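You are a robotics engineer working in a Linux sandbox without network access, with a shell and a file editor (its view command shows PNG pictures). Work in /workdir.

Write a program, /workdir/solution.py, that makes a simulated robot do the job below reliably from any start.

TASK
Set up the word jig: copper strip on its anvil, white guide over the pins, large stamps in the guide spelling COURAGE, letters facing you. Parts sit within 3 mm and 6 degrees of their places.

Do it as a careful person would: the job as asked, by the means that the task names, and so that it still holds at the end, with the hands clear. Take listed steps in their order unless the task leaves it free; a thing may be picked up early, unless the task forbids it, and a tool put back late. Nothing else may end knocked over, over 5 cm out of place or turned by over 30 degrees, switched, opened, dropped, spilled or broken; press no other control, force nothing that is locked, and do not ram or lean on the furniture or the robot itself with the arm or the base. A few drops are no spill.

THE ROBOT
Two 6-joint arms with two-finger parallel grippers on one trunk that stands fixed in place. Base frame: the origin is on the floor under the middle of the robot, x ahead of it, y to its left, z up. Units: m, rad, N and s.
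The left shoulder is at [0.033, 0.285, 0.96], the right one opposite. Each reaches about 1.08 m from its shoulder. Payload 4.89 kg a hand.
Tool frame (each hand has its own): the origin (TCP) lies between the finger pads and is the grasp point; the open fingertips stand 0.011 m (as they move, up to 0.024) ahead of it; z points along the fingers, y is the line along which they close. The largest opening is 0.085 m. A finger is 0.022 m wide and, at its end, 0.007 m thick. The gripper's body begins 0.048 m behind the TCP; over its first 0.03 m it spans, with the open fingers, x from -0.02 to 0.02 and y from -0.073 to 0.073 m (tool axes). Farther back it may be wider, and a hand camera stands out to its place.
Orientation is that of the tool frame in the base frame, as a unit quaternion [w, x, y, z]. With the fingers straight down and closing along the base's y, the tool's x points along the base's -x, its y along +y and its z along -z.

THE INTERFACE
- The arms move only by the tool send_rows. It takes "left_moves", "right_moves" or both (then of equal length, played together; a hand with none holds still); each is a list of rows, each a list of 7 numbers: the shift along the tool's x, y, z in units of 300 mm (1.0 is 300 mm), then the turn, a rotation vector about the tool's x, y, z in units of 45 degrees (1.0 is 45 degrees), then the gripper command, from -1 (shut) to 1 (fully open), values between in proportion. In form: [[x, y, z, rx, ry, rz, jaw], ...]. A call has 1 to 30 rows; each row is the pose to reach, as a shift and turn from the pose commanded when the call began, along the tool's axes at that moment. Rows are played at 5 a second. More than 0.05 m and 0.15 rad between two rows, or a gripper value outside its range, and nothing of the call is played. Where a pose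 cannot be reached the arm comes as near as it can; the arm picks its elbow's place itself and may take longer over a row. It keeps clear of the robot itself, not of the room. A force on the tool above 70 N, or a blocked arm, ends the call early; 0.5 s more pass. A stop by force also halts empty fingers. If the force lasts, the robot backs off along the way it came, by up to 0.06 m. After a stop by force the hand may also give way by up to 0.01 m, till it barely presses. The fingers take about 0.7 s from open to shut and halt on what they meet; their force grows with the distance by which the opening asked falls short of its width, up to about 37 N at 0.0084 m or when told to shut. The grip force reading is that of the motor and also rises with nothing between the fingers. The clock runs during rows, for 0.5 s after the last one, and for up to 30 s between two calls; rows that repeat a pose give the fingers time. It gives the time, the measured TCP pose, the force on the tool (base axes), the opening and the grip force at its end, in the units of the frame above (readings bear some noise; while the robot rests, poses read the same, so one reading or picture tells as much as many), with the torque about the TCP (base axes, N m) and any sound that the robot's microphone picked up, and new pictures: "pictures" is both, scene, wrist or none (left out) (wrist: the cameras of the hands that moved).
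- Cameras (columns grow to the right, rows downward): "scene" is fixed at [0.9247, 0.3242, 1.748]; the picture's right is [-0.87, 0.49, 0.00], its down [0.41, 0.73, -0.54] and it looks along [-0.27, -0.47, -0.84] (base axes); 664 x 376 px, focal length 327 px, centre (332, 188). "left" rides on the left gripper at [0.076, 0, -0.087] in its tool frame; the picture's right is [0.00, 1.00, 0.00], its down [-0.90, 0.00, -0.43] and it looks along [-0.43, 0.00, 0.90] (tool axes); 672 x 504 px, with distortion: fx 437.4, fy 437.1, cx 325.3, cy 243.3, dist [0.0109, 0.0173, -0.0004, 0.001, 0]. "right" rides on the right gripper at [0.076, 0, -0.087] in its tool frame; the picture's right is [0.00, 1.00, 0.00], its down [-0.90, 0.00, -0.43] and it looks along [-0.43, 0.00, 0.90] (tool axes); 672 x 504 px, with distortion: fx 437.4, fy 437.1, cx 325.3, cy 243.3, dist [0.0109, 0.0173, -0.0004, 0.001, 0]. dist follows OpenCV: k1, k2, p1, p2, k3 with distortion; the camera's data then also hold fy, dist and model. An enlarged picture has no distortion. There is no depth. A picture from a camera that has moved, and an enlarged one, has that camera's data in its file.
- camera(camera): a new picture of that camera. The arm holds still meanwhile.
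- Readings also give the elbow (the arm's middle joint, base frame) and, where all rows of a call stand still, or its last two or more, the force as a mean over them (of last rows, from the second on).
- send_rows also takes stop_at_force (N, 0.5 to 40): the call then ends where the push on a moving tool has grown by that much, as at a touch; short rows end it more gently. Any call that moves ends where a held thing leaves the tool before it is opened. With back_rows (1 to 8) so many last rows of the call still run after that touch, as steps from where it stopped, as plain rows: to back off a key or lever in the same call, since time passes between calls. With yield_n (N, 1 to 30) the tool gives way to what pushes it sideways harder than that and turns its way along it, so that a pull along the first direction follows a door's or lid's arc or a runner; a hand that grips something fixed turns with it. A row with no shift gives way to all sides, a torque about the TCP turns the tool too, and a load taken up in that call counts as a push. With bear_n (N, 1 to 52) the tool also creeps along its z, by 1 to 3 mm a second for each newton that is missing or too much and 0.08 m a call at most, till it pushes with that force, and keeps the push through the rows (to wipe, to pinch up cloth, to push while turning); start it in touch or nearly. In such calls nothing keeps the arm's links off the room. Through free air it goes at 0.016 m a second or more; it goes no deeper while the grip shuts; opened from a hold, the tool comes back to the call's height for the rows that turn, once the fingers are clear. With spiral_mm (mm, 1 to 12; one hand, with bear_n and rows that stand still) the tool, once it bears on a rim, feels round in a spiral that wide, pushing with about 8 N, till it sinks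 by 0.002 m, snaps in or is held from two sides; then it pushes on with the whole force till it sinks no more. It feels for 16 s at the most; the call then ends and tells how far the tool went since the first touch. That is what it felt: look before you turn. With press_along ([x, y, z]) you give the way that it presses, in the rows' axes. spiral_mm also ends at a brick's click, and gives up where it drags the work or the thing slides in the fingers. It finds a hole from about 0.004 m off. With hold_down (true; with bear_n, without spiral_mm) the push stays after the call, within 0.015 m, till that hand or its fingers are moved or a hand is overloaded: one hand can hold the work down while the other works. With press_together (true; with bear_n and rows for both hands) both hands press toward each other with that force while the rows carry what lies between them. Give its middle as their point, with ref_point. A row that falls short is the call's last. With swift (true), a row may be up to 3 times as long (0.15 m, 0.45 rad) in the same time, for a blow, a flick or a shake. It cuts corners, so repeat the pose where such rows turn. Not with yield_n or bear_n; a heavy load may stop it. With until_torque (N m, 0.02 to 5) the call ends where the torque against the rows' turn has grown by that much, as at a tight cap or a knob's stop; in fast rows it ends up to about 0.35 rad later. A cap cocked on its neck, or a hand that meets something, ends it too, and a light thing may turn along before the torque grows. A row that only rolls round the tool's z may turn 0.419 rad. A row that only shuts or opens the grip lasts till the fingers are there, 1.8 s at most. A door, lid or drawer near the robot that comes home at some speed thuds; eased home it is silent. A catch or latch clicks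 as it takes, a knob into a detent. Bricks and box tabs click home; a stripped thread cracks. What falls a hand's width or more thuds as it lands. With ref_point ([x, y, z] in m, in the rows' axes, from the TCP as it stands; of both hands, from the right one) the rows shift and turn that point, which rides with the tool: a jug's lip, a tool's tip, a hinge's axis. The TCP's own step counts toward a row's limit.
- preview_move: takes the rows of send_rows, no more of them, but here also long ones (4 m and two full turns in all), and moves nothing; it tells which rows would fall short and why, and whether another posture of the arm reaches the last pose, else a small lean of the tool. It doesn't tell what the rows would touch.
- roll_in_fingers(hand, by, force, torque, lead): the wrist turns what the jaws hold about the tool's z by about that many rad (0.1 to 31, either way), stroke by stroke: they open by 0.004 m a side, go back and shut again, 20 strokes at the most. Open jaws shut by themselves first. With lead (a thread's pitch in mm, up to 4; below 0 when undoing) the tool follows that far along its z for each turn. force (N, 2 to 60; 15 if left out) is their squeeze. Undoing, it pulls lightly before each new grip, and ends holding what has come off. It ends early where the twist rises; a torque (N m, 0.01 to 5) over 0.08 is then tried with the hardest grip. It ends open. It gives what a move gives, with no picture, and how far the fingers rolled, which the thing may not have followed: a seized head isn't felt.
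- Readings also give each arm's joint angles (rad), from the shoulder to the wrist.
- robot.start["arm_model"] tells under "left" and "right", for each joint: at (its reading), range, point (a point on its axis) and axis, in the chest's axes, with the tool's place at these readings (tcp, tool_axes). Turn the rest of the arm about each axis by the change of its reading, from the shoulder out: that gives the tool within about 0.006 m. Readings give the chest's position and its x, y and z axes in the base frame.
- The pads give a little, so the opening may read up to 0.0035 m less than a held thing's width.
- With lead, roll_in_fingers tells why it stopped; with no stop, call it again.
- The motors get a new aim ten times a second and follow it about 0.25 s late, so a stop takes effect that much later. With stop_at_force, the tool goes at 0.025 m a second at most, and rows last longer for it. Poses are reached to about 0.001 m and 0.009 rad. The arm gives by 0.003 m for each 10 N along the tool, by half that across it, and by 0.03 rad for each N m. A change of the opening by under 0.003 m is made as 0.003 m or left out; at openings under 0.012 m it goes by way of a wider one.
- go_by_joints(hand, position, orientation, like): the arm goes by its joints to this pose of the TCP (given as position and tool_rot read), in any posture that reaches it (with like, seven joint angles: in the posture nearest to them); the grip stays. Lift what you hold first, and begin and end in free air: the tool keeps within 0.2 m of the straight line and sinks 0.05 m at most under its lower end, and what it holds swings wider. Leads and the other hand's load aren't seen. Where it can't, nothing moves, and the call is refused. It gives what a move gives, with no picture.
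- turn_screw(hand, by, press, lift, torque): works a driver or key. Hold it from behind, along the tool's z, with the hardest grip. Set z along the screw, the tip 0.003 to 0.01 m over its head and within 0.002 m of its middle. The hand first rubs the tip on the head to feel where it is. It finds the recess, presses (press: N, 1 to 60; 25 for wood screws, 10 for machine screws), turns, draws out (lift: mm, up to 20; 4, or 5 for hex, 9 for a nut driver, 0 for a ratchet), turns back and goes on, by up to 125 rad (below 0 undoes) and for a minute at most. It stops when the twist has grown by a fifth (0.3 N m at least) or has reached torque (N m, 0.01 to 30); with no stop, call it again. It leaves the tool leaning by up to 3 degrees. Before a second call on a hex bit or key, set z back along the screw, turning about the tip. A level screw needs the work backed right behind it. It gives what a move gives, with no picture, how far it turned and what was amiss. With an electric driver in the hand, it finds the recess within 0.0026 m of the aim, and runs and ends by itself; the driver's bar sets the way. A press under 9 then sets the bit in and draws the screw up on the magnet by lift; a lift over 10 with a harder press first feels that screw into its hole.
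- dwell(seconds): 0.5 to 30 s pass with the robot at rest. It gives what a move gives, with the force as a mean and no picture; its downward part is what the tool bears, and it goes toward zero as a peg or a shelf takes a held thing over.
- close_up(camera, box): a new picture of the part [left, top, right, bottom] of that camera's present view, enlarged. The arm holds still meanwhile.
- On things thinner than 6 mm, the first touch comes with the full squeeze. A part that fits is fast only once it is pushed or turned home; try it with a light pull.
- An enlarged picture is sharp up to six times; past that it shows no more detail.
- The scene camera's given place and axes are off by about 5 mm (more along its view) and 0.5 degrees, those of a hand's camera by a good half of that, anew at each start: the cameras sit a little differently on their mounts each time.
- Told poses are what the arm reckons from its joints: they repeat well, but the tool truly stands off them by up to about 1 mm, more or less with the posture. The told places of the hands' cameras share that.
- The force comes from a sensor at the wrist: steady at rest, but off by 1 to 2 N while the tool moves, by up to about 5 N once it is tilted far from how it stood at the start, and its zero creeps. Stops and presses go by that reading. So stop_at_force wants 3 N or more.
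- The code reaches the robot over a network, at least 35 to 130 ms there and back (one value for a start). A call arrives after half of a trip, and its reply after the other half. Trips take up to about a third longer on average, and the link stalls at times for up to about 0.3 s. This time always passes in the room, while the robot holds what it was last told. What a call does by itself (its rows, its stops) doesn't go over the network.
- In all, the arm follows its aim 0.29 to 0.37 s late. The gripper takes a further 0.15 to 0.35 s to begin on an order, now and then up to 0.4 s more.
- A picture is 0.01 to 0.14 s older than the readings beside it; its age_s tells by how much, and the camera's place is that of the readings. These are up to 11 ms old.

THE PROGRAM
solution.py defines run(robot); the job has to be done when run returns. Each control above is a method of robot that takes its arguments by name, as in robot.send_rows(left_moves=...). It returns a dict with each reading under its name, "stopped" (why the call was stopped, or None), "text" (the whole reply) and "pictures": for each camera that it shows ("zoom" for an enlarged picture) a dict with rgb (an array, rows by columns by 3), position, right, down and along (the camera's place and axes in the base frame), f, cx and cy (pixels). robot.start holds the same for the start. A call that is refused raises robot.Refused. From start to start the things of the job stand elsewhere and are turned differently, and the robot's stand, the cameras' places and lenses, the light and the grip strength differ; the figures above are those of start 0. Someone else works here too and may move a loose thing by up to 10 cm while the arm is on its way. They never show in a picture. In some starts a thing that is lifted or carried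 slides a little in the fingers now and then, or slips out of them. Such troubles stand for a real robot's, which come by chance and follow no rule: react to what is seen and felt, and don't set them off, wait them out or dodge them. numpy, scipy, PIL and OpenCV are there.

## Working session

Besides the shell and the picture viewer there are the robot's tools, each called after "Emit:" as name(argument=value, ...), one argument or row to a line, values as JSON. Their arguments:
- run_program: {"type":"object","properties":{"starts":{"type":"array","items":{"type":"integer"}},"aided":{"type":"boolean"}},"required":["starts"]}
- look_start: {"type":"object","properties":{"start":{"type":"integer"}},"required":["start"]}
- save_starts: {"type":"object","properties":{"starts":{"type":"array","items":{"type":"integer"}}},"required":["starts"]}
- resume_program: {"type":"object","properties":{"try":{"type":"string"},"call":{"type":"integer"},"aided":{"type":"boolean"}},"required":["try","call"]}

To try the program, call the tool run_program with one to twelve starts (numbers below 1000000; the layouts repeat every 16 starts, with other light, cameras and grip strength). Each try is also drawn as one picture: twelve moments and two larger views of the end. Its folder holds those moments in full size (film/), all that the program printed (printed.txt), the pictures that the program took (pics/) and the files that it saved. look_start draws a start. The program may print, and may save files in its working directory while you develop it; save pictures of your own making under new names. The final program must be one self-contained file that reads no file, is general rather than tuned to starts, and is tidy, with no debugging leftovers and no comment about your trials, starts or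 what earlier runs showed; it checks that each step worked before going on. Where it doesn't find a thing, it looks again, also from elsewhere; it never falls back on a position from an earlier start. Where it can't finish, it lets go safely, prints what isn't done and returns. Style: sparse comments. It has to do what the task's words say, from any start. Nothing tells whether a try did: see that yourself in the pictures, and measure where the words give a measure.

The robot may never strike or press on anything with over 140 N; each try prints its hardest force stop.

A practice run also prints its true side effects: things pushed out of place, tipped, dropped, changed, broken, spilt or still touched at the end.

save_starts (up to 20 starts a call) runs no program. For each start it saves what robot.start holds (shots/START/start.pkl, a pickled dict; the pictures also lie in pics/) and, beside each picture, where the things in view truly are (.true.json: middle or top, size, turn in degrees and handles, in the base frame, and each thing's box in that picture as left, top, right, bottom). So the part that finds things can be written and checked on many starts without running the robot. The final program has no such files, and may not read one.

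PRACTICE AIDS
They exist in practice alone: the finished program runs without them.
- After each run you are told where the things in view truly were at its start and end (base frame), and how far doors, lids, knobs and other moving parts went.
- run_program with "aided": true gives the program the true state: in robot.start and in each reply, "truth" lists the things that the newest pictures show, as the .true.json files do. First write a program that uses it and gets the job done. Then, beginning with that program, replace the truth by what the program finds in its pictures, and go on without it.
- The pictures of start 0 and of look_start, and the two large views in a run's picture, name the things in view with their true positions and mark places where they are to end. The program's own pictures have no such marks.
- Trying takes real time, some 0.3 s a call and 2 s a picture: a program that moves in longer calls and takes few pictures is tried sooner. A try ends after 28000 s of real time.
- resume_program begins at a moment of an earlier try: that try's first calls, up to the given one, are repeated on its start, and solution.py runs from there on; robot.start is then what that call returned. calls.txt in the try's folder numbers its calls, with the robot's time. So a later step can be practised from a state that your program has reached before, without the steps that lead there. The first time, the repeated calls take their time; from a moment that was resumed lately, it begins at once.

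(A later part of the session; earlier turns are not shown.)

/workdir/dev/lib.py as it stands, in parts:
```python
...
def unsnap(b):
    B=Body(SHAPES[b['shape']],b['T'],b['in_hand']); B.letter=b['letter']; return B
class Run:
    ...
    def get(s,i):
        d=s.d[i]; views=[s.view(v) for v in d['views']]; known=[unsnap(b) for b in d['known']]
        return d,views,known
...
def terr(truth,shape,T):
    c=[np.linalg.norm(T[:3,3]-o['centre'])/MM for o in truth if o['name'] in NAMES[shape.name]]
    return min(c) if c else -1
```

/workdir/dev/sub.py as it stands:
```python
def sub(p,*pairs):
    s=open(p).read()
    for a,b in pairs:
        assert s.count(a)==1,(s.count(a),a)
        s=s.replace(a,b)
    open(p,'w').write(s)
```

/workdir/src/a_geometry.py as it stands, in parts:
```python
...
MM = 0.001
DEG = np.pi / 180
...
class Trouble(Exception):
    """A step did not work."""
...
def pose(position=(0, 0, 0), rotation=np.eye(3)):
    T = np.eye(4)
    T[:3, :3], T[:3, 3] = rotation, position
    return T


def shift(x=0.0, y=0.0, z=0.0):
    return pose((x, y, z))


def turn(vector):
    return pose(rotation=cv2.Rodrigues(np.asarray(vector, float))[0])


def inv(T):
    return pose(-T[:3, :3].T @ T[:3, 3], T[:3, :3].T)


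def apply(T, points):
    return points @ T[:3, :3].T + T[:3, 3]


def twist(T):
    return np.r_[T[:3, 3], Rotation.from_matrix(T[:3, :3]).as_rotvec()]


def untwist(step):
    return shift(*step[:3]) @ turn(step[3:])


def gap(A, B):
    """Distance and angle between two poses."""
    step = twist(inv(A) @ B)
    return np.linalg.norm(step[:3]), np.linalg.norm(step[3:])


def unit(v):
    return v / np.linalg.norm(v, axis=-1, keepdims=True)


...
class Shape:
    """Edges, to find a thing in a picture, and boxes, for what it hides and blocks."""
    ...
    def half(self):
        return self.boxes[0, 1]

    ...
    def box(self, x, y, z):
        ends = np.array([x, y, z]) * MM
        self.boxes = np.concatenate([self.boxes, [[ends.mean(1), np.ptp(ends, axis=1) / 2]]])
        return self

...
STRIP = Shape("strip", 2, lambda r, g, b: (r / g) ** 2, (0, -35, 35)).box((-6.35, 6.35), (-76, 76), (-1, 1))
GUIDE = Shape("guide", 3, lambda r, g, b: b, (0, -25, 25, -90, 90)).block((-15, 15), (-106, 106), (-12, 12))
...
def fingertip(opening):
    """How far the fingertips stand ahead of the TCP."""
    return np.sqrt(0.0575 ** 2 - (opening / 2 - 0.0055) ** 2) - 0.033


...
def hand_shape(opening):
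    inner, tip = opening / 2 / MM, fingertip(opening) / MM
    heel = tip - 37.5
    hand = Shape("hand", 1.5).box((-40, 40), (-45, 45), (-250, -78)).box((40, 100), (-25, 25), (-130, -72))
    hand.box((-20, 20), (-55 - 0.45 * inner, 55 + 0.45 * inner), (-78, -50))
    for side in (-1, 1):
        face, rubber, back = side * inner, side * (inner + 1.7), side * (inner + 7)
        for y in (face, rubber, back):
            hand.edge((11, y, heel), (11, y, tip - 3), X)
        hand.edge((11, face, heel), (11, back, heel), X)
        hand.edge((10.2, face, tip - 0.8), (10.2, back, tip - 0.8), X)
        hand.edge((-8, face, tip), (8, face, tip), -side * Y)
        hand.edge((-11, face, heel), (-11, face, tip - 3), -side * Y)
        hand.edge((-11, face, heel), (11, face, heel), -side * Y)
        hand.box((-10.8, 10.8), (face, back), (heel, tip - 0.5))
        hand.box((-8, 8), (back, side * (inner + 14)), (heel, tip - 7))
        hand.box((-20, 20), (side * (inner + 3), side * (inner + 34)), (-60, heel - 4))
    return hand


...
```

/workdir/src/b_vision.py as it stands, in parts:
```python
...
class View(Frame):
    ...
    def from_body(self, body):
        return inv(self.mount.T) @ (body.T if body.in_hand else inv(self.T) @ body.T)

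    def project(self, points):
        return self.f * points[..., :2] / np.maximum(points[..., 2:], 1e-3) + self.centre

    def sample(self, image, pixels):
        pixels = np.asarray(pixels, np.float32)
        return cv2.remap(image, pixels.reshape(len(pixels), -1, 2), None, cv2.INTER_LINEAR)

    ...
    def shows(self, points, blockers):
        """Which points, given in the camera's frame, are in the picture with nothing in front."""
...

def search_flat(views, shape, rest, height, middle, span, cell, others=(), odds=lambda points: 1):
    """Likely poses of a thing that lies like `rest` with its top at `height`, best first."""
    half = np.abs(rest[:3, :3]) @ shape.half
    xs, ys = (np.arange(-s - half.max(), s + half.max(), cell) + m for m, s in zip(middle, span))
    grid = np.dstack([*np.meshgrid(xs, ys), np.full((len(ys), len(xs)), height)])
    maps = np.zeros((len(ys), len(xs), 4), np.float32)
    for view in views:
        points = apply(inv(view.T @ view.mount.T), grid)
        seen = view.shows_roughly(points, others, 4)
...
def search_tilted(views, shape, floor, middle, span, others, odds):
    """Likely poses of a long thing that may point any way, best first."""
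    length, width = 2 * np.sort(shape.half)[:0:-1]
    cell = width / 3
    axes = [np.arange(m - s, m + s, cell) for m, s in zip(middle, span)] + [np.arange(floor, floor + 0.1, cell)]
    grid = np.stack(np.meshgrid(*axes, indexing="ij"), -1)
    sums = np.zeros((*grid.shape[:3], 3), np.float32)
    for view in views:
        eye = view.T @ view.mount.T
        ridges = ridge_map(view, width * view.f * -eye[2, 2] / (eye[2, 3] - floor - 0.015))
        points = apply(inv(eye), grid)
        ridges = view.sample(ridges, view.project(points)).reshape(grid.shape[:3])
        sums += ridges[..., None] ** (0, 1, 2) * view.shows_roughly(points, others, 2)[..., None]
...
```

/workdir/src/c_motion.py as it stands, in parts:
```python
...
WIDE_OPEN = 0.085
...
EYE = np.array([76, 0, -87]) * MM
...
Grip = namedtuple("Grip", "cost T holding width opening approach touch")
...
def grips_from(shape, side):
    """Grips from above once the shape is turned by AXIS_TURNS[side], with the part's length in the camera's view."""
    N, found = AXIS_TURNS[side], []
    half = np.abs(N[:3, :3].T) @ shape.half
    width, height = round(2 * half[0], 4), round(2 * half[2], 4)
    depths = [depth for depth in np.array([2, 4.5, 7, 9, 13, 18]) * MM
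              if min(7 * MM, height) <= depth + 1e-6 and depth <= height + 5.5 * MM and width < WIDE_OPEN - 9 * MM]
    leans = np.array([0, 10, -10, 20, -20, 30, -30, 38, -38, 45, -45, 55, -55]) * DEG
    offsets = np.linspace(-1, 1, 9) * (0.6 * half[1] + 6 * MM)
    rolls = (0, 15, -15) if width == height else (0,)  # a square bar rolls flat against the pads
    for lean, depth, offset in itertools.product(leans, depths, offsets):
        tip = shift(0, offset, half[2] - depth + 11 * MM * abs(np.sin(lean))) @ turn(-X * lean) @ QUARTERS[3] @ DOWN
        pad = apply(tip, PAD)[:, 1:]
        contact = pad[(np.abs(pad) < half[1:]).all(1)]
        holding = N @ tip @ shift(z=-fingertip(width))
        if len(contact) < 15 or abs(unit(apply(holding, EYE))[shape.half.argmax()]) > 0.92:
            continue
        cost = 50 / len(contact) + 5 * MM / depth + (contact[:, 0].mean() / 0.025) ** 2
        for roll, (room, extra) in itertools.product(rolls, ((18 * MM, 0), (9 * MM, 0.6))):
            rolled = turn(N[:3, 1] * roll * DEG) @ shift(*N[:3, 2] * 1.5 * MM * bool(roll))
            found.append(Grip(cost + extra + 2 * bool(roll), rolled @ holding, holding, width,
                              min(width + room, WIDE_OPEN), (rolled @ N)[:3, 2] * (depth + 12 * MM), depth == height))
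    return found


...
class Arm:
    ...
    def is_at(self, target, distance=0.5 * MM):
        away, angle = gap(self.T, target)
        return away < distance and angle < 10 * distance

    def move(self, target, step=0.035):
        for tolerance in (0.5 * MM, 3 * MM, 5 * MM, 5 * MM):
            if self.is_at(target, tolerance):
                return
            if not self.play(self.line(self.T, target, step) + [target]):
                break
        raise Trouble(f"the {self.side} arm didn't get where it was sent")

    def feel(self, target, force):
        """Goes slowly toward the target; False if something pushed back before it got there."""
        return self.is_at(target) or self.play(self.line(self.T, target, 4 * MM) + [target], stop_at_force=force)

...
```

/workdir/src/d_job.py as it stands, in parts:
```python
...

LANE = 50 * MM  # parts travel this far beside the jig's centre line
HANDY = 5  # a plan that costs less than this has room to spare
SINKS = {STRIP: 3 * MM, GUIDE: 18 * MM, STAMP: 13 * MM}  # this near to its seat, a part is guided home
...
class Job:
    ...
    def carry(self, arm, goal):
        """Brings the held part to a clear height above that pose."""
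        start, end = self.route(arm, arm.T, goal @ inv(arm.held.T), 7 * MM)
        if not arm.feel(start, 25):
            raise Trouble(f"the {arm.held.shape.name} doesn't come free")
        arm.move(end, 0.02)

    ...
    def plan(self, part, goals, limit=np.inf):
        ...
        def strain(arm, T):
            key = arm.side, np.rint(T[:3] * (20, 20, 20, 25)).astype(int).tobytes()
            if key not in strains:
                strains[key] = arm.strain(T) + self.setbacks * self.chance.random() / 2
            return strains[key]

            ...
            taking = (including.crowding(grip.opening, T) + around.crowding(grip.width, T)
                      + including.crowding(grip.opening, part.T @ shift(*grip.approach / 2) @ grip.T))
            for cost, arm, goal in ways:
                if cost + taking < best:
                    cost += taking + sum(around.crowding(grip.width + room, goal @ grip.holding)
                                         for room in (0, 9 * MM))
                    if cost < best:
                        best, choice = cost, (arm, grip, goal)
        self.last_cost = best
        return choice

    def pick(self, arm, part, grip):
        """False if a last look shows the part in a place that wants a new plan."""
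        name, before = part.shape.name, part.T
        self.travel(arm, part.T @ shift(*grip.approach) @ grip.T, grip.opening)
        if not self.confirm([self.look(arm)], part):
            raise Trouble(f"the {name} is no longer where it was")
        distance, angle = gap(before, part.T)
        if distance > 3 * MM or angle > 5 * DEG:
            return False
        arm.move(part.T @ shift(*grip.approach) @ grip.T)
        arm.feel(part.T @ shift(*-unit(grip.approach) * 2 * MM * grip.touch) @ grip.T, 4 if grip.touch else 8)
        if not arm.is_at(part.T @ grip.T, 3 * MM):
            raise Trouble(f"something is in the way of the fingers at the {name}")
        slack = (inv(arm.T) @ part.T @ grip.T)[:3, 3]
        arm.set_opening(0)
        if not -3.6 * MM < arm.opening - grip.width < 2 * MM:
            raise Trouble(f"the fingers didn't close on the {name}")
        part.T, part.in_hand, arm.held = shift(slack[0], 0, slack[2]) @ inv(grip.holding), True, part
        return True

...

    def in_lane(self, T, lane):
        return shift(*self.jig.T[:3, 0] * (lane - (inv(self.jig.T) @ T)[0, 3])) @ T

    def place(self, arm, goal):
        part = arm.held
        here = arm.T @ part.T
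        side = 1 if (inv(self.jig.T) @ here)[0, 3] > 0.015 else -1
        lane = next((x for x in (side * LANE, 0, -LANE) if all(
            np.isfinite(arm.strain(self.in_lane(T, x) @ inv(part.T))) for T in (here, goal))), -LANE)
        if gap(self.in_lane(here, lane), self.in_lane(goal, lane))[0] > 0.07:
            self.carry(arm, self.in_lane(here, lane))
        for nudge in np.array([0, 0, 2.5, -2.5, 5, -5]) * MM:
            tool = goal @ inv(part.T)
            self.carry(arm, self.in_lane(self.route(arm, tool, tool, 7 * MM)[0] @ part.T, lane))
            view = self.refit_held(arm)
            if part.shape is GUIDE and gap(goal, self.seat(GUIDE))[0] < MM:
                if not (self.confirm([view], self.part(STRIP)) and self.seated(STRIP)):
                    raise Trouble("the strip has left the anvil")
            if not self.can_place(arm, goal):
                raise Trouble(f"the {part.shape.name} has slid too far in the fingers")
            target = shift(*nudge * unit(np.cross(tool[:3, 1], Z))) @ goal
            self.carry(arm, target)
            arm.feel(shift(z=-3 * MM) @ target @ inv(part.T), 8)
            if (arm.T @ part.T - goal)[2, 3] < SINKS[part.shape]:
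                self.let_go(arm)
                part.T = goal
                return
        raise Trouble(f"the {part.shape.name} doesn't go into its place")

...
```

View /workdir/tmp/hand.png

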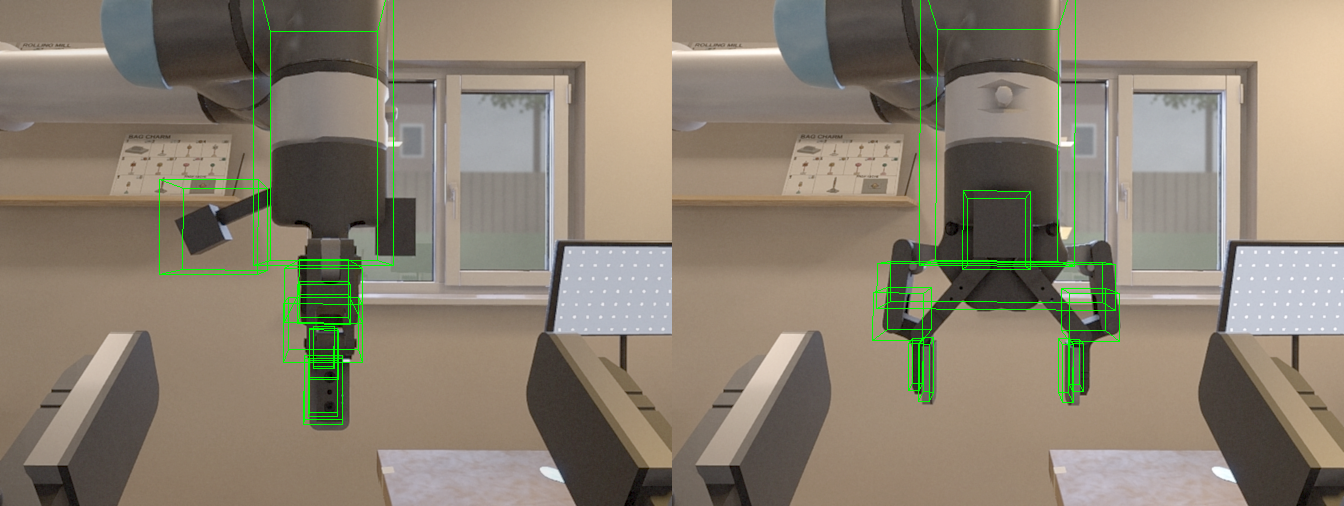

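View /workdir/tmp/hand2.png

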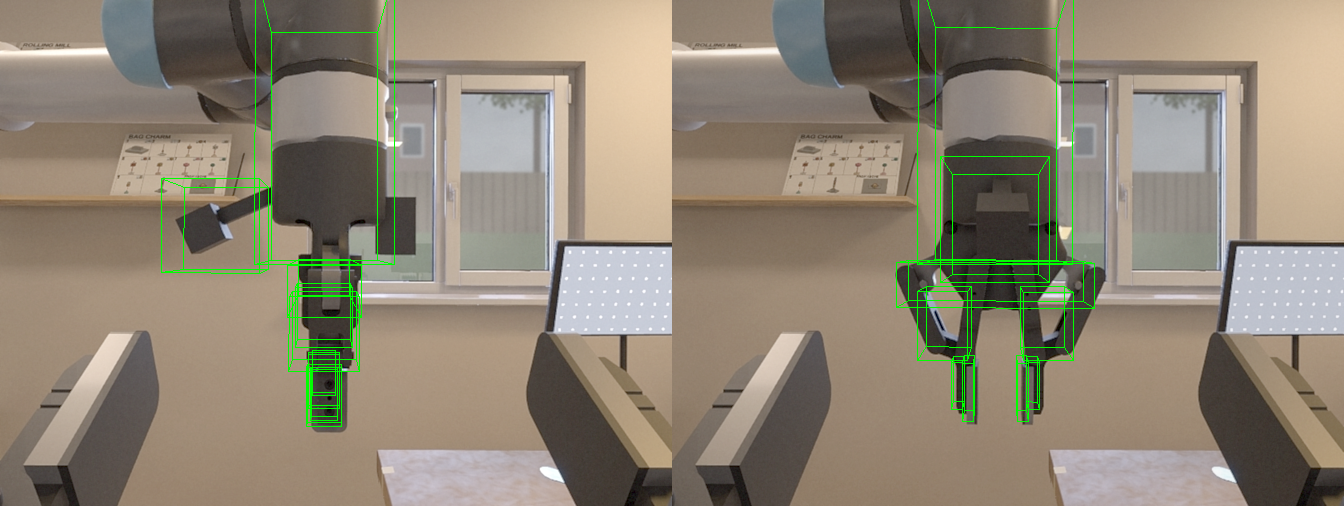

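```bash
cd /workdir && python - <<'E'
exec(open('dev/sub.py').read())
sub('src/a_geometry.py',
('''    hand = Shape("hand", 1.5).box((-40, 40), (-45, 45), (-250, -78)).box((40, 100), (-25, 25), (-130, -72))
    hand.box((-20, 20), (-55 - 0.45 * inner, 55 + 0.45 * inner), (-78, -50))
''','''    hand = Shape("hand", 1.5).box((-40, 40), (-45, 45), (-250, -78))
    hand.box((40, 105), (-25, 25), (-130, -72)).box((-60, -40), (-18, 18), (-122, -82))
    hand.box((-20, 20), (-60 - 0.35 * inner, 60 + 0.35 * inner), (-92, -50))
'''))
E
python -c "
import json,glob
for f in glob.glob('/workdir/shots/0/pics/*scene.true.json'):
    for o in json.load(open(f)) if isinstance(json.load(open(f)),list) else json.load(open(f))['things']:
        print(o)
" | cut -c1-300; sed -n '92,102p' runs/013_start41/calls.txt; ls runs/013_start41/pics | sed -n '30,45p'
```

```text
{'name': 'copper strip', 'centre': [0.79, -0.258, 0.822], 'size': [0.152, 0.013, 0.002], 'yaw': -90.0, 'tilt': 0, 'foot_top_z': [0.821, 0.823], 'box': [270, 178, 292, 213]}
{'name': 'stamp guide', 'centre': [0.891, -0.084, 0.821], 'size': [0.212, 0.03, 0.024], 'yaw': 111.0, 'tilt': 0, 'foot_top_z': [0.809, 0.833], 'box': [245, 227, 304, 279]}
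{'name': 'large letter stamp', 'centre': [0.88, 0.174, 0.846], 'size': [0.01, 0.01, 0.075], 'yaw': -90.0, 'tilt': 0, 'foot_top_z': [0.809, 0.884], 'box': [314, 325, 320, 334]}
{'name': 'large letter stamp', 'centre': [0.88, -0.242, 0.846], 'size': [0.01, 0.01, 0.075], 'yaw': -90.0, 'tilt': 0, 'foot_top_z': [0.809, 0.884], 'box': [251, 199, 258, 211]}
{'name': 'large letter stamp', 'centre': [0.88, -0.306, 0.846], 'size': [0.01, 0.01, 0.075], 'yaw': -90.0, 'tilt': 0, 'foot_top_z': [0.809, 0.884], 'box': [244, 184, 250, 196]}
{'name': 'large letter stamp', 'centre': [0.88, -0.274, 0.846], 'size': [0.01, 0.01, 0.075], 'yaw': -90.0, 'tilt': 0, 'foot_top_z': [0.809, 0.884], 'box': [248, 191, 254, 203]}
{'name': 'large letter stamp', 'centre': [0.88, 0.206, 0.846], 'size': [0.01, 0.01, 0.075], 'yaw': -90.0, 'tilt': 0, 'foot_top_z': [0.809, 0.884], 'box': [320, 337, 326, 346]}
{'name': 'large letter stamp', 'centre': [0.88, 0.11, 0.846], 'size': [0.01, 0.01, 0.075], 'yaw': -90.0, 'tilt': 0, 'foot_top_z': [0.809, 0.884], 'box': [302, 301, 309, 311]}
{'name': 'large letter stamp', 'centre': [0.88, 0.142, 0.846], 'size': [0.01, 0.01, 0.075], 'yaw': -90.0, 'tilt': 0, 'foot_top_z': [0.809, 0.884], 'box': [308, 313, 314, 322]}
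{'name': 'word jig', 'centre': [0.795, -0.05, 0.842], 'size': [0.216, 0.06, 0.067], 'yaw': -90.0, 'tilt': 0, 'foot_top_z': [0.809, 0.876], 'box': [284, 214, 334, 284]}
92 200.2 s close_up
93 200.3 s close_up
94 205.9 s send_rows
95 208.0 s send_rows
96 210.1 s send_rows
97 210.1 s close_up
98 211.4 s send_rows
99 213.3 s send_rows
100 215.4 s send_rows
101 217.9 s send_rows
102 220.6 s send_rows
041_zoom.png
042_zoom.json
042_zoom.png
046_zoom.json
046_zoom.png
047_zoom.json
047_zoom.png
051_zoom.json
051_zoom.png
052_zoom.json
052_zoom.png
056_zoom.json
056_zoom.png
057_zoom.json
057_zoom.png
060_zoom.json
```

```bash
cd /workdir && cat src/a_geometry.py > dev/exp_head.py && cat >> dev/exp_head.py <<'E'

class Raw:
    def __init__(s, robot, side, asked):
        s.r, s.side, s.asked = robot, side, asked; s.note(robot.start)
    def note(s, r):
        w, *xyz = r[s.side + "_tool_rot"]; s.T = pose(r[s.side + "_position"], Rotation.from_quat([*xyz, w]).as_matrix())
        s.w = r[s.side + "_gripper_width"]; s.F = np.array(r[s.side + "_ft_force"]); s.reply = r
    def go(s, poses, tag=None, **k):
        rows = [[*map(float, twist(inv(s.T) @ T) / np.repeat([0.3, np.pi / 4], 3)), 2 * s.asked / 0.085 - 1] for T in poses]
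        s.note(s.r.send_rows(**{s.side + "_moves": rows}, **k))
        if tag: print(tag, 'tip', (apply(s.T, Z * fingertip(s.w)) / MM).round(1), 'w', round(s.w / MM, 1), 'F', s.F.round(1), (s.reply['stopped'] or '')[:60])
    def line(s, B, n):
        d = twist(inv(s.T) @ B); return [s.T @ untwist(d * (i + 1) / n) for i in range(n)] + [B]
    def truth(s, name):
        r = s.r.close_up(camera=s.side, box=[0., 0., 672., 504.])
        return [(o['centre'], o['yaw'], o['tilt']) for o in r['truth'] if o['name'] == name]
np.set_printoptions(suppress=True, legacy='1.25')
E
cp dev/exp_head.py solution.py && cat >> solution.py <<'E'
def run(robot):
    a = Raw(robot, 'right', 0.031); home = a.T
    for mode, val in (('deep', 0), ('deep', 1.5), ('deep', 4), ('bear', 5), ('bear', 15), ('bear', 30)):
        print('==', mode, val)
        st = a.truth('copper strip'); print(st)
        T = home.copy(); T[0, 3] = st[0][0][0]; T[:3, :3] = (turn(Z * (st[0][1] + 90) * DEG) @ turn(-Z * np.pi / 2) @ turn(Y * np.pi))[:3, :3]
        if np.dot(T[:3, 0], home[:3, 0]) < 0: T = T @ turn(Z * np.pi)
        a.asked = 0.024; a.go(a.line(T, 3) + [T] * 2, 'above')
        a.go(a.line(shift(z=-0.022) @ T, 10), 'touch', stop_at_force=4)
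        if mode == 'deep':
            a.go([shift(z=-val * MM) @ a.T] * 3, 'pressed'); P = shift(z=-val * MM * 0.7) @ a.T
            a.asked = 0; a.go([P] * 6, 'closed')
        else:
            a.go([a.T] * 3, 'pressed', bear_n=val)
            a.asked = 0; a.go([a.T] * 8, 'closed', bear_n=val)
        P = a.T
        a.go(a.line(shift(z=0.012) @ P, 4), 'lifted'); print(a.truth('copper strip'))
        if a.w > 0.008:
            a.go(a.line(shift(z=-0.014) @ a.T, 4), stop_at_force=4)
        a.asked = 0.024; a.go([a.T] * 4); a.go(a.line(T, 3))
E
```

```text
(no output)
```

Emit:
resume_program(
  try="013_start41",
  call=97,
  aided=true,
)

```text
start 41: the program ran to its end; ended at 290 s after 54 calls; force stops 0; side effects: none; picture: runs/015_start41/film.png
truly, at the start (base frame, m): copper strip middle [0.69, -0.258, 0.822], turned -90.0 degrees; stamp guide middle [0.795, -0.05, 0.821], turned -90.0 degrees; large letter stamp middle [0.78, 0.174, 0.846], turned -90.0 degrees; large letter stamp middle [0.78, -0.242, 0.846], turned -90.0 degrees; large letter stamp middle [0.78, -0.306, 0.846], turned -90.0 degrees; large letter stamp middle [0.78, -0.274, 0.846], turned -90.0 degrees; large letter stamp middle [0.78, 0.206, 0.846], turned -90.0 degrees; large letter stamp middle [0.78, 0.11, 0.846], turned -90.0 degrees; large letter stamp middle [0.78, 0.142, 0.846], turned -90.0 degrees; spare letter stamp middle [0.78, -0.21, 0.846], turned -90.0 degrees; finished cuff bracelet middle [0.902, 0.25, 0.803], turned -10.0 degrees; brass key tag middle [0.895, 0.35, 0.801], turned -85.0 degrees; word jig middle [0.695, -0.05, 0.842], turned -90.0 degrees; blue work board middle [0.735, -0.05, 0.815], turned -90.0 degrees
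truly, at the end (base frame, m): copper strip middle [0.66, -0.258, 0.81], turned -90.0 degrees; stamp guide middle [0.795, -0.05, 0.821], turned -90.0 degrees; large letter stamp middle [0.78, 0.174, 0.846], turned -90.0 degrees; large letter stamp middle [0.78, -0.242, 0.846], turned -90.0 degrees; large letter stamp middle [0.78, -0.306, 0.846], turned -90.0 degrees; large letter stamp middle [0.78, -0.274, 0.846], turned -90.0 degrees; large letter stamp middle [0.78, 0.206, 0.846], turned -90.0 degrees; large letter stamp middle [0.78, 0.11, 0.846], turned -90.0 degrees; large letter stamp middle [0.78, 0.142, 0.846], turned -90.0 degrees; spare letter stamp middle [0.78, -0.21, 0.846], turned -90.0 degrees; word jig middle [0.695, -0.05, 0.842], turned -90.0 degrees; blue work board middle [0.735, -0.05, 0.815], turned -90.0 degrees; silverware drawer middle [0.805, -0.05, 0.674], slid to 0.0 (shut 0.0, open 0.33); notebook page middle [0.966, -0.118, 0.811], its own corners [[0.864, -0.043, 0.811], [0.862, -0.189, 0.811], [1.067, -0.193, 0.811], [1.069, -0.047, 0.811]], 100% lying open; spiral notebook middle [0.969, -0.115, 0.807], turned 89.0 degrees; heart stamp middle [0.945, -0.007, 0.803], turned -87.0 degrees
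truly, parts that move: silverware drawer slides from 0 (shut) to 330 (open) mm: 0 at the start, 0 to 0 on the way, 0 at the end; silver blank length turns from 0 (shut) to 75 (open) degrees: 0 at the start, 0 to 0 on the way, 0 at the end; tool drawer slides from 0 (shut) to 330 (open) mm: 0 at the start, 0 to 0 on the way, 0 at the end
tool;
[([0.649, -0.258, 0.81], -90.0, 0)]
== deep 1.5
[([0.649, -0.258, 0.81], -90.0, 0)]
above tip [ 649.4 -271.   822.4] w 24.0 F [-0.1  0.4  0.1] 
touch tip [ 649.4 -271.2  808. ] w 24.0 F [ 0.1 -0.7  0.8] stopped in row 9 (right hand): the force on the tool changed
pressed tip [ 649.5 -271.3  808. ] w 24.0 F [-0.2 -0.8  2.7] 
closed tip [ 648.8 -271.2  809.4] w 0.0 F [-2.3 -0.8 10.4] 
lifted tip [ 648.9 -271.   817.1] w 0.0 F [ 0.1 -0.6 -0.3] stopped in row 5 (right hand): the held thing left the tool;
[([0.65, -0.258, 0.81], -90.0, 0)]
== deep 4
[([0.65, -0.258, 0.81], -90.0, 0)]
above tip [ 649.4 -270.3  822.1] w 24.0 F [-0.4 -0.2  0.4] 
touch tip [ 650.6 -270.6  808.4] w 24.0 F [ 0.  -0.5  0.7] stopped in row 9 (right hand): the force on the tool changed
pressed tip [ 651.4 -270.6  807.9] w 24.3 F [-0.2 -0.9  8.2] 
closed tip [ 651.1 -270.9  809.3] w 0.0 F [-2.7  0.  18.1] 
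lifted tip [ 651.3 -270.8  813.1] w 0.0 F [ 0.2 -0.3 -0.5] stopped in row 5 (right hand): the held thing left the tool;
[([0.654, -0.258, 0.81], -90.0, 0)]
== bear 5
[([0.654, -0.258, 0.81], -90.0, 0)]
above tip [ 654.1 -270.8  822.1] w 24.0 F [ 0.4 -1.   0.4] 
touch tip [ 654.3 -270.8  808.3] w 24.0 F [-0.1 -0.8  0.5] stopped in row 9 (right hand): the force on the tool changed
pressed tip [ 654.1 -270.8  808.2] w 24.3 F [ 1.  -0.8  4.1] 
closed tip [ 654.1 -270.8  809.5] w 0.0 F [-0.8 -0.3  5.2] 
lifted tip [ 654.  -270.6  816.8] w 0.0 F [ 0.  -0.6  0.1] stopped in row 4 (right hand): the held thing left the tool;
[([0.656, -0.258, 0.81], -90.0, 0)]
== bear 15
[([0.656, -0.258, 0.81], -90.0, 0)]
above tip [ 655.2 -271.   822.6] w 24.0 F [0.4 0.  0.1] 
touch tip [ 656.6 -271.3  808.3] w 24.0 F [ 0.3 -0.4  2.4] stopped in row 9 (right hand): the force on the tool changed
pressed tip [ 656.9 -271.3  808.2] w 24.3 F [-2.5 -0.8 15.4] 
closed tip [ 656.2 -270.7  809.4] w 0.0 F [-3.6 -1.  16.5] 
lifted tip [ 656.3 -270.7  815.2] w 0.0 F [ 0.2 -1.  -0.2] stopped in row 5 (right hand): the held thing left the tool;
[([0.658, -0.258, 0.81], -90.0, 0)]
== bear 30
[([0.658, -0.258, 0.81], -90.0, 0)]
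above tip [ 657.7 -270.8  822.3] w 24.0 F [ 0.2 -0.9 -0.3] 
touch tip [ 657.1 -270.7  808.3] w 24.0 F [-0.7 -0.4  1. ] stopped in row 9 (right hand): the force on the tool changed
pressed tip [ 657.9 -270.9  807.9] w 25.3 F [-5.6 -1.6 27.5] 
closed tip [ 658.9 -270.5  808.8] w 0.0 F [-5.6  0.4 31.2] 
lifted tip [ 658.9 -270.3  809.5] w 0.0 F [ 1.7 -0.5  5.1] 
[([0.66, -0.258, 0.81], -90.0, 0)]
```

```bash
cd /workdir && cp dev/exp_head.py solution.py && cat >> solution.py <<'E'
def run(robot):
    a = Raw(robot, 'right', 0.031); home = a.T
    def over(lean=0, spin=0, roll=0):
        st = a.truth('copper strip')[0]; print(st)
        R = turn(Z * (st[1] + 90) * DEG) @ turn(X * lean * DEG) @ turn(Y * roll * DEG) @ turn(Z * (-90 + spin) * DEG) @ turn(Y * np.pi)
        return shift(st[0][0], st[0][1], 0.83) @ R @ shift(z=-0.024)
    for lean, w, roll in ((0, 12.0, 0), (0, 10.5, 0), (25, 0, 0), (45, 0, 0), (25, 11.5, 0), (0, 0, 4)):
        print('==', lean, w, roll)
        T = over(lean, 0, roll)
        a.asked = 0.02; a.go(a.line(T, 8) + [T] * 2)
        a.go(a.line(shift(z=-0.026) @ T, 10), stop_at_force=4)
        a.go([a.T] * 3, 'pressed', bear_n=4)
        a.asked = w * MM; a.go([a.T] * 8, 'closed', bear_n=4)
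        a.go(a.line(shift(z=0.012) @ a.T, 4), 'lifted'); print(a.truth('copper strip'))
        if a.truth('copper strip')[0][0][2] > 0.813:
            a.go(a.line(shift(z=-0.014) @ a.T, 4), stop_at_force=4)
        a.asked = 0.024; a.go([a.T] * 4); a.go(a.line(shift(z=0.02) @ a.T, 3))
    for w, force, d, ang in ((0.04, 4, (0.0, 0.03, 0), 0), (0.04, 8, (0.0, -0.03, 0), 0), (0.04, 5, (0.003, 0, 0), 4)):
        print('== drag', w, force, d, ang)
        T = shift(z=0.01) @ over(0, 90)
        a.asked = w; a.go(a.line(T, 14) + [T] * 2)
        a.go(a.line(shift(z=-0.036) @ T, 12), 'touch', stop_at_force=4)
        a.go([a.T] * 3, 'pressed', bear_n=force)
        a.go(a.line(shift(*d) @ a.T @ turn(-Z * ang * DEG), 8), 'dragged', bear_n=force)
        a.go(a.line(shift(z=0.02) @ a.T, 4)); print(a.truth('copper strip'))
E
```

```text
(no output)
```

Emit:
resume_program(
  try="013_start41",
  call=97,
  aided=true,
)

```text
start 41: the program ran to its end; ended at 340 s after 83 calls; force stops 0; side effects: none; picture: runs/016_start41/film.png
truly, at the start (base frame, m): copper strip middle [0.69, -0.258, 0.822], turned -90.0 degrees; stamp guide middle [0.795, -0.05, 0.821], turned -90.0 degrees; large letter stamp middle [0.78, 0.174, 0.846], turned -90.0 degrees; large letter stamp middle [0.78, -0.242, 0.846], turned -90.0 degrees; large letter stamp middle [0.78, -0.306, 0.846], turned -90.0 degrees; large letter stamp middle [0.78, -0.274, 0.846], turned -90.0 degrees; large letter stamp middle [0.78, 0.206, 0.846], turned -90.0 degrees; large letter stamp middle [0.78, 0.11, 0.846], turned -90.0 degrees; large letter stamp middle [0.78, 0.142, 0.846], turned -90.0 degrees; spare letter stamp middle [0.78, -0.21, 0.846], turned -90.0 degrees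; finished cuff bracelet middle [0.902, 0.25, 0.803], turned -10.0 degrees; brass key tag middle [0.895, 0.35, 0.801], turned -85.0 degrees; word jig middle [0.695, -0.05, 0.842], turned -90.0 degrees; blue work board middle [0.735, -0.05, 0.815], turned -90.0 degrees
truly, at the end (base frame, m): copper strip middle [0.652, -0.255, 0.81], turned -89.0 degrees; stamp guide middle [0.795, -0.05, 0.821], turned -90.0 degrees; large letter stamp middle [0.78, 0.174, 0.846], turned -90.0 degrees; large letter stamp middle [0.78, -0.242, 0.846], turned -90.0 degrees; large letter stamp middle [0.78, -0.306, 0.846], turned -90.0 degrees; large letter stamp middle [0.78, -0.274, 0.846], turned -90.0 degrees; large letter stamp middle [0.78, 0.206, 0.846], turned -90.0 degrees; large letter stamp middle [0.78, 0.11, 0.846], turned -90.0 degrees; large letter stamp middle [0.78, 0.142, 0.846], turned -90.0 degrees; spare letter stamp middle [0.78, -0.21, 0.846], turned -90.0 degrees; word jig middle [0.695, -0.05, 0.842], turned -90.0 degrees; blue work board middle [0.735, -0.05, 0.815], turned -90.0 degrees; silverware drawer middle [0.805, -0.05, 0.674], slid to 0.0 (shut 0.0, open 0.33); notebook page middle [0.966, -0.118, 0.811], its own corners [[0.864, -0.043, 0.811], [0.862, -0.189, 0.811], [1.067, -0.193, 0.811], [1.069, -0.047, 0.811]], 100% lying open; spiral notebook middle [0.969, -0.115, 0.807], turned 89.0 degrees; heart stamp middle [0.945, -0.007, 0.803], turned -87.0 degrees
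truly, parts that move: silverware drawer slides from 0 (shut) to 330 (open) mm: 0 at the start, 0 to 0 on the way, 0 at the end
647.3 -258.1  808.9] w 12.0 F [-0.5 -0.6  4.9] 
lifted tip [ 646.4 -258.2  818.7] w 12.0 F [ 0.  -0.5 -0.1] 
[([0.648, -0.258, 0.81], -90.0, 0)]
== 0 10.5 0
([0.648, -0.258, 0.81], -90.0, 0)
pressed tip [ 648.4 -258.2  808.1] w 20.0 F [-0.5 -0.5  4.7] 
closed tip [ 648.5 -257.8  809.5] w 9.9 F [ 0.9 -1.5  3. ] 
lifted tip [ 648.3 -257.7  819.9] w 9.9 F [-0.5 -0.7  0.2] 
[([0.65, -0.258, 0.81], -90.0, 0)]
== 25 0 0
([0.65, -0.258, 0.81], -90.0, 0)
pressed tip [ 650.2 -258.   812.6] w 20.0 F [-2.8 -2.6  4.2] 
closed tip [ 649.7 -256.9  812.8] w 12.5 F [-1.5 -0.3  5.9] 
lifted tip [ 649.6 -256.9  822. ] w 12.5 F [-1.1  1.1 -1.6] 
[([0.65, -0.257, 0.819], -89.0, 0)]
== 45 0 0
([0.65, -0.257, 0.81], -89.0, 0)
pressed tip [ 649.7 -256.2  815.7] w 20.0 F [-3.  -2.9  3.1] 
closed tip [ 650.  -255.9  816.3] w 12.8 F [-4.1 -1.7  3.5] 
lifted tip [ 649.6 -254.6  825.9] w 12.8 F [-2.6  1.5 -1.9] 
[([0.65, -0.255, 0.819], -89.0, 0)]
== 25 11.5 0
([0.65, -0.255, 0.81], -89.0, 0)
pressed tip [ 650.8 -254.6  812.7] w 20.3 F [-1.1 -1.1  4.3] 
closed tip [ 649.6 -254.2  812.6] w 12.5 F [-2.6  0.2  4.6] 
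lifted tip [ 649.9 -253.7  822.8] w 12.0 F [-1.6  0.4 -0.9] 
[([0.651, -0.255, 0.811], -89.0, 9)]
== 0 0 4
([0.651, -0.255, 0.81], -89.0, 0)
pressed tip [ 651.4 -255.1  809. ] w 20.3 F [ 0.8 -2.9  3.4] 
closed tip [ 650.9 -254.7  809.5] w 0.0 F [-0.5 -1.6  4.2] 
lifted tip [ 651.1 -255.   821. ] w 0.0 F [ 0.5 -1.4  0.4] 
[([0.652, -0.255, 0.81], -89.0, 0)]
== drag 0.04 4 (0.0, 0.03, 0) 0
([0.652, -0.255, 0.81], -89.0, 0)
touch tip [ 652.1 -254.6  809.9] w 40.0 F [ 0.  -0.4  1.9] stopped in row 13 (right hand): the force on the tool change
pressed tip [ 652.2 -254.5  809.7] w 40.0 F [-0.8  0.1  5.3] 
dragged tip [ 652.3 -224.8  809.9] w 40.3 F [ 0.5 -3.2  4.1] 
[([0.652, -0.255, 0.81], -89.0, 0)]
== drag 0.04 8 (0.0, -0.03, 0) 0
([0.652, -0.255, 0.81], -89.0, 0)
touch tip [ 651.9 -255.1  809.9] w 40.0 F [ 0.6 -0.5  1.7] stopped in row 13 (right hand): the force on the tool change
pressed tip [ 651.9 -255.1  809.7] w 40.0 F [-1.2 -0.7  7.4] 
dragged tip [ 652.7 -282.6  809.6] w 41.3 F [-0.8  4.3  7.8] 
[([0.652, -0.255, 0.81], -89.0, 0)]
== drag 0.04 5 (0.003, 0, 0) 4
([0.652, -0.255, 0.81], -89.0, 0)
touch tip [ 652.  -254.1  809.9] w 40.0 F [ 0.1 -0.8  0.9] stopped in row 13 (right hand): the force on the tool change
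pressed tip [ 652.1 -254.1  809.8] w 40.0 F [-0.8 -1.   5.1] 
dragged tip [ 654.6 -254.3  809.6] w 40.3 F [-1.7 -1.   4.6] 
[([0.652, -0.255, 0.81], -89.0, 0)]
```

```bash
cd /workdir && cat runs/016_start41/printed.txt | cut -c1-150
```

```text
== 0 12.0 0
([0.647, -0.258, 0.81], -90.0, 0)
pressed tip [ 646.5 -258.2  808.1] w 20.0 F [-0.6 -0.6  4.2] 
closed tip [ 647.3 -258.1  808.9] w 12.0 F [-0.5 -0.6  4.9] 
lifted tip [ 646.4 -258.2  818.7] w 12.0 F [ 0.  -0.5 -0.1] 
[([0.648, -0.258, 0.81], -90.0, 0)]
== 0 10.5 0
([0.648, -0.258, 0.81], -90.0, 0)
pressed tip [ 648.4 -258.2  808.1] w 20.0 F [-0.5 -0.5  4.7] 
closed tip [ 648.5 -257.8  809.5] w 9.9 F [ 0.9 -1.5  3. ] 
lifted tip [ 648.3 -257.7  819.9] w 9.9 F [-0.5 -0.7  0.2] 
[([0.65, -0.258, 0.81], -90.0, 0)]
== 25 0 0
([0.65, -0.258, 0.81], -90.0, 0)
pressed tip [ 650.2 -258.   812.6] w 20.0 F [-2.8 -2.6  4.2] 
closed tip [ 649.7 -256.9  812.8] w 12.5 F [-1.5 -0.3  5.9] 
lifted tip [ 649.6 -256.9  822. ] w 12.5 F [-1.1  1.1 -1.6] 
[([0.65, -0.257, 0.819], -89.0, 0)]
== 45 0 0
([0.65, -0.257, 0.81], -89.0, 0)
pressed tip [ 649.7 -256.2  815.7] w 20.0 F [-3.  -2.9  3.1] 
closed tip [ 650.  -255.9  816.3] w 12.8 F [-4.1 -1.7  3.5] 
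lifted tip [ 649.6 -254.6  825.9] w 12.8 F [-2.6  1.5 -1.9] 
[([0.65, -0.255, 0.819], -89.0, 0)]
== 25 11.5 0
([0.65, -0.255, 0.81], -89.0, 0)
pressed tip [ 650.8 -254.6  812.7] w 20.3 F [-1.1 -1.1  4.3] 
closed tip [ 649.6 -254.2  812.6] w 12.5 F [-2.6  0.2  4.6] 
lifted tip [ 649.9 -253.7  822.8] w 12.0 F [-1.6  0.4 -0.9] 
[([0.651, -0.255, 0.811], -89.0, 9)]
== 0 0 4
([0.651, -0.255, 0.81], -89.0, 0)
pressed tip [ 651.4 -255.1  809. ] w 20.3 F [ 0.8 -2.9  3.4] 
closed tip [ 650.9 -254.7  809.5] w 0.0 F [-0.5 -1.6  4.2] 
lifted tip [ 651.1 -255.   821. ] w 0.0 F [ 0.5 -1.4  0.4] 
[([0.652, -0.255, 0.81], -89.0, 0)]
== drag 0.04 4 (0.0, 0.03, 0) 0
([0.652, -0.255, 0.81], -89.0, 0)
touch tip [ 652.1 -254.6  809.9] w 40.0 F [ 0.  -0.4  1.9] stopped in row 13 (right hand): the force on the tool change
pressed tip [ 652.2 -254.5  809.7] w 40.0 F [-0.8  0.1  5.3] 
dragged tip [ 652.3 -224.8  809.9] w 40.3 F [ 0.5 -3.2  4.1] 
[([0.652, -0.255, 0.81], -89.0, 0)]
== drag 0.04 8 (0.0, -0.03, 0) 0
([0.652, -0.255, 0.81], -89.0, 0)
touch tip [ 651.9 -255.1  809.9] w 40.0 F [ 0.6 -0.5  1.7] stopped in row 13 (right hand): the force on the tool change
pressed tip [ 651.9 -255.1  809.7] w 40.0 F [-1.2 -0.7  7.4] 
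dragged tip [ 652.7 -282.6  809.6] w 41.3 F [-0.8  4.3  7.8] 
[([0.652, -0.255, 0.81], -89.0, 0)]
== drag 0.04 5 (0.003, 0, 0) 4
([0.652, -0.255, 0.81], -89.0, 0)
touch tip [ 652.  -254.1  809.9] w 40.0 F [ 0.1 -0.8  0.9] stopped in row 13 (right hand): the force on the tool change
pressed tip [ 652.1 -254.1  809.8] w 40.0 F [-0.8 -1.   5.1] 
dragged tip [ 654.6 -254.3  809.6] w 40.3 F [-1.7 -1.   4.6] 
[([0.652, -0.255, 0.81], -89.0, 0)]
```

```bash
cd /workdir && python - <<'E'
exec(open('dev/sub.py').read())
sub('src/c_motion.py',
('''        if len(contact) < 15 or abs(unit(apply(holding, EYE))[shape.half.argmax()]) > 0.92:
            continue
        cost = 50 / len(contact) + 5 * MM / depth + (contact[:, 0].mean() / 0.025) ** 2
        for roll, (room, extra) in itertools.product(rolls, ((18 * MM, 0), (9 * MM, 0.6))):
            rolled = turn(N[:3, 1] * roll * DEG) @ shift(*N[:3, 2] * 1.5 * MM * bool(roll))
            found.append(Grip(cost + extra + 2 * bool(roll), rolled @ holding, holding, width,
                              min(width + room, WIDE_OPEN), (rolled @ N)[:3, 2] * (depth + 12 * MM), depth == height))
''','''        touch = depth == height  # a sheet on a bare top is caught only by the pads' corners, set down beside it
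        sound = len(contact) and abs(lean) > 25 * DEG if touch else len(contact) >= 15
        if not sound or abs(unit(apply(holding, EYE))[shape.half.argmax()]) > 0.92:
            continue
        cost = 50 / max(len(contact), 10) + 5 * MM / depth + (contact[:, 0].mean() / 0.025) ** 2
        for roll, (room, extra) in itertools.product(rolls, ((18 * MM, 0), (9 * MM, 0.6), (5 * MM, 3))):
            before = turn(N[:3, 1] * roll * DEG) @ shift(*N[:3, 2] * (1.5 * bool(roll) + 2.5 * touch) * MM)
            found.append(Grip(cost + extra + 2 * bool(roll), before @ holding, holding, width,
                              min(width + room, WIDE_OPEN), (before @ N)[:3, 2] * (depth + 12 * MM), touch))
'''))
sub('src/d_job.py',
('''        arm.move(part.T @ shift(*grip.approach) @ grip.T)
        arm.feel(part.T @ shift(*-unit(grip.approach) * 2 * MM * grip.touch) @ grip.T, 4 if grip.touch else 8)
        if not arm.is_at(part.T @ grip.T, 3 * MM):
            raise Trouble(f"something is in the way of the fingers at the {name}")
        slack = (inv(arm.T) @ part.T @ grip.T)[:3, 3]
''','''        arm.move(part.T @ shift(*grip.approach) @ grip.T)
        target = part.T @ grip.T
        arm.feel(shift(z=-7 * MM * grip.touch) @ target, 4 if grip.touch else 8)
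        if not arm.is_at(target, 3 * MM) and arm.T[2, 3] > target[2, 3]:
            raise Trouble(f"something is in the way of the fingers at the {name}")
        slack = (inv(arm.T) @ target)[:3, 3] * (not grip.touch)
'''),
('''    def in_lane(self, T, lane):
        return shift(*self.jig.T[:3, 0] * (lane - (inv(self.jig.T) @ T)[0, 3])) @ T
''','''    def in_lane(self, T, side, y=None):
        """The pose moved sideways into the lane and, if y is given, along it to there."""
        x, here = (inv(self.jig.T) @ T)[:2, 3]
        y = here if y is None else y
        return shift(*self.jig.T[:3, :2] @ (side * np.interp(abs(y), *LANE) - x, y - here)) @ T

    def follow_lane(self, arm, goal):
        """Carries the held part along the jig till it is abreast of the goal; tells the lane's side."""
        part, here = arm.held, arm.T @ arm.held.T
        (x, start), (_, end) = ((inv(self.jig.T) @ T)[:2, 3] for T in (here, goal))
        side = next((side for side in (1, 0)[int(x < -0.015):] if x > -0.015 and all(
            np.isfinite(arm.strain(self.in_lane(T, side) @ inv(part.T))) for T in (here, goal))), -0.7)
        if abs(end - start) > 0.07:
            bends = [y for y in np.r_[LANE[0], -LANE[0]] if (y - start) * (end - y) > 0]
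            for y in sorted([start, *bends], key=lambda y: abs(y - start)):
                self.carry(arm, self.in_lane(here, side, y))
        return side
'''),
('''        part = arm.held
        here = arm.T @ part.T
        side = 1 if (inv(self.jig.T) @ here)[0, 3] > 0.015 else -1
        lane = next((x for x in (side * LANE, 0, -LANE) if all(
            np.isfinite(arm.strain(self.in_lane(T, x) @ inv(part.T))) for T in (here, goal))), -LANE)
        if gap(self.in_lane(here, lane), self.in_lane(goal, lane))[0] > 0.07:
            self.carry(arm, self.in_lane(here, lane))
''','''        part, side = arm.held, self.follow_lane(arm, goal)
'''),
('''@ part.T, lane))''','''@ part.T, side))'''),
('''(1, 0)[int(x < -0.015):] if''','''(1, 0) if'''),
('''LANE = 50 * MM  # parts travel this far beside the jig's centre line
''','''LANE = np.array([(112, 140), (57, 42)]) * MM  # parts travel between jig and racks: y and x of the bends
'''),
('''        self.last_cost = best
''',''))
sub('src/b_vision.py',('np.arange(floor, floor + 0.1, cell)','np.arange(floor, floor + 0.15, cell)'),
('''def search_flat(''','''def tint(views, body, others):
    """How much more of its colour there is on a long, flat thing than beside it, from -1 to 1."""
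    grid = np.array([(x, y, 1) for x in (-0.5, 0.5, -1.7, 1.7) for y in np.linspace(-0.9, 0.9, 30)]) * body.shape.half
    on, beside = [[1e-3]], [[1e-3]]
    for view in views:
        points = apply(view.from_body(body), grid)
        seen = view.shows(points, {view.hand, *others} - {None})
        colour = body.shape.colour(*view.sample(view.rgb, view.project(points))[:, 0].T + 10)
        on.append(colour[:60][seen[:60]])
        beside.append(colour[60:][seen[60:]])
    a, b = np.median(np.concatenate(on)), np.median(np.concatenate(beside))
    return (a - b) / (a + b)


def search_flat('''))
E
cat > dev/t27.py <<'E'
exec(open('/workdir/dev/lib.py').read())
rows=[]
for name in sorted(glob.glob('/workdir/runs/01[0-3]_*')):
    try: R=Run(name.split('/')[-1])
    except Exception as e: continue
    for i,d in enumerate(R.d):
        if d['tag'] in('close','confirm') and d['after']['shape']=='strip' and d['after']['T'][2,3]<0.9:
            _,views,known=R.get(i); b=unsnap(d['after']); others=[k for k in known if k.shape is not STRIP and not k.in_hand]
            if any(k.shape is GUIDE and k.T[2,3]>0.85 for k in others): continue
            e=terr(d['truth'],STRIP,b.T)
            rows.append((e>6 or e<0,d['tag'],len(views),round(float(tint(views,b,others)),2),name[-7:]))
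for bad in (False,True):
    for tag in ('close','confirm'):
        print(bad,tag,sorted(r[3] for r in rows if r[0]==bad and r[1]==tag))
E
OMP_NUM_THREADS=1 python dev/t27.py
```

```text
False close [0.47, 0.49, 0.5, 0.5, 0.5, 0.51, 0.52, 0.52, 0.53, 0.53, 0.54, 0.55, 0.55, 0.55, 0.55, 0.55, 0.56, 0.56, 0.57]
False confirm [0.32, 0.35, 0.36, 0.36, 0.36, 0.36, 0.36, 0.36, 0.37, 0.37, 0.38, 0.38, 0.39, 0.39, 0.39, 0.39, 0.4, 0.4, 0.4, 0.4, 0.41, 0.41, 0.41, 0.42, 0.42, 0.42, 0.42, 0.42, 0.42, 0.42, 0.42, 0.42, 0.42, 0.42, 0.42, 0.43, 0.43, 0.44, 0.44, 0.44, 0.45, 0.45, 0.46, 0.51, 0.52, 0.52, 0.53, 0.54, 0.54, 0.55, 0.55, 0.55, 0.55]
True close [-1.0, -1.0, -1.0, -1.0, -1.0, -1.0]
True confirm []
```

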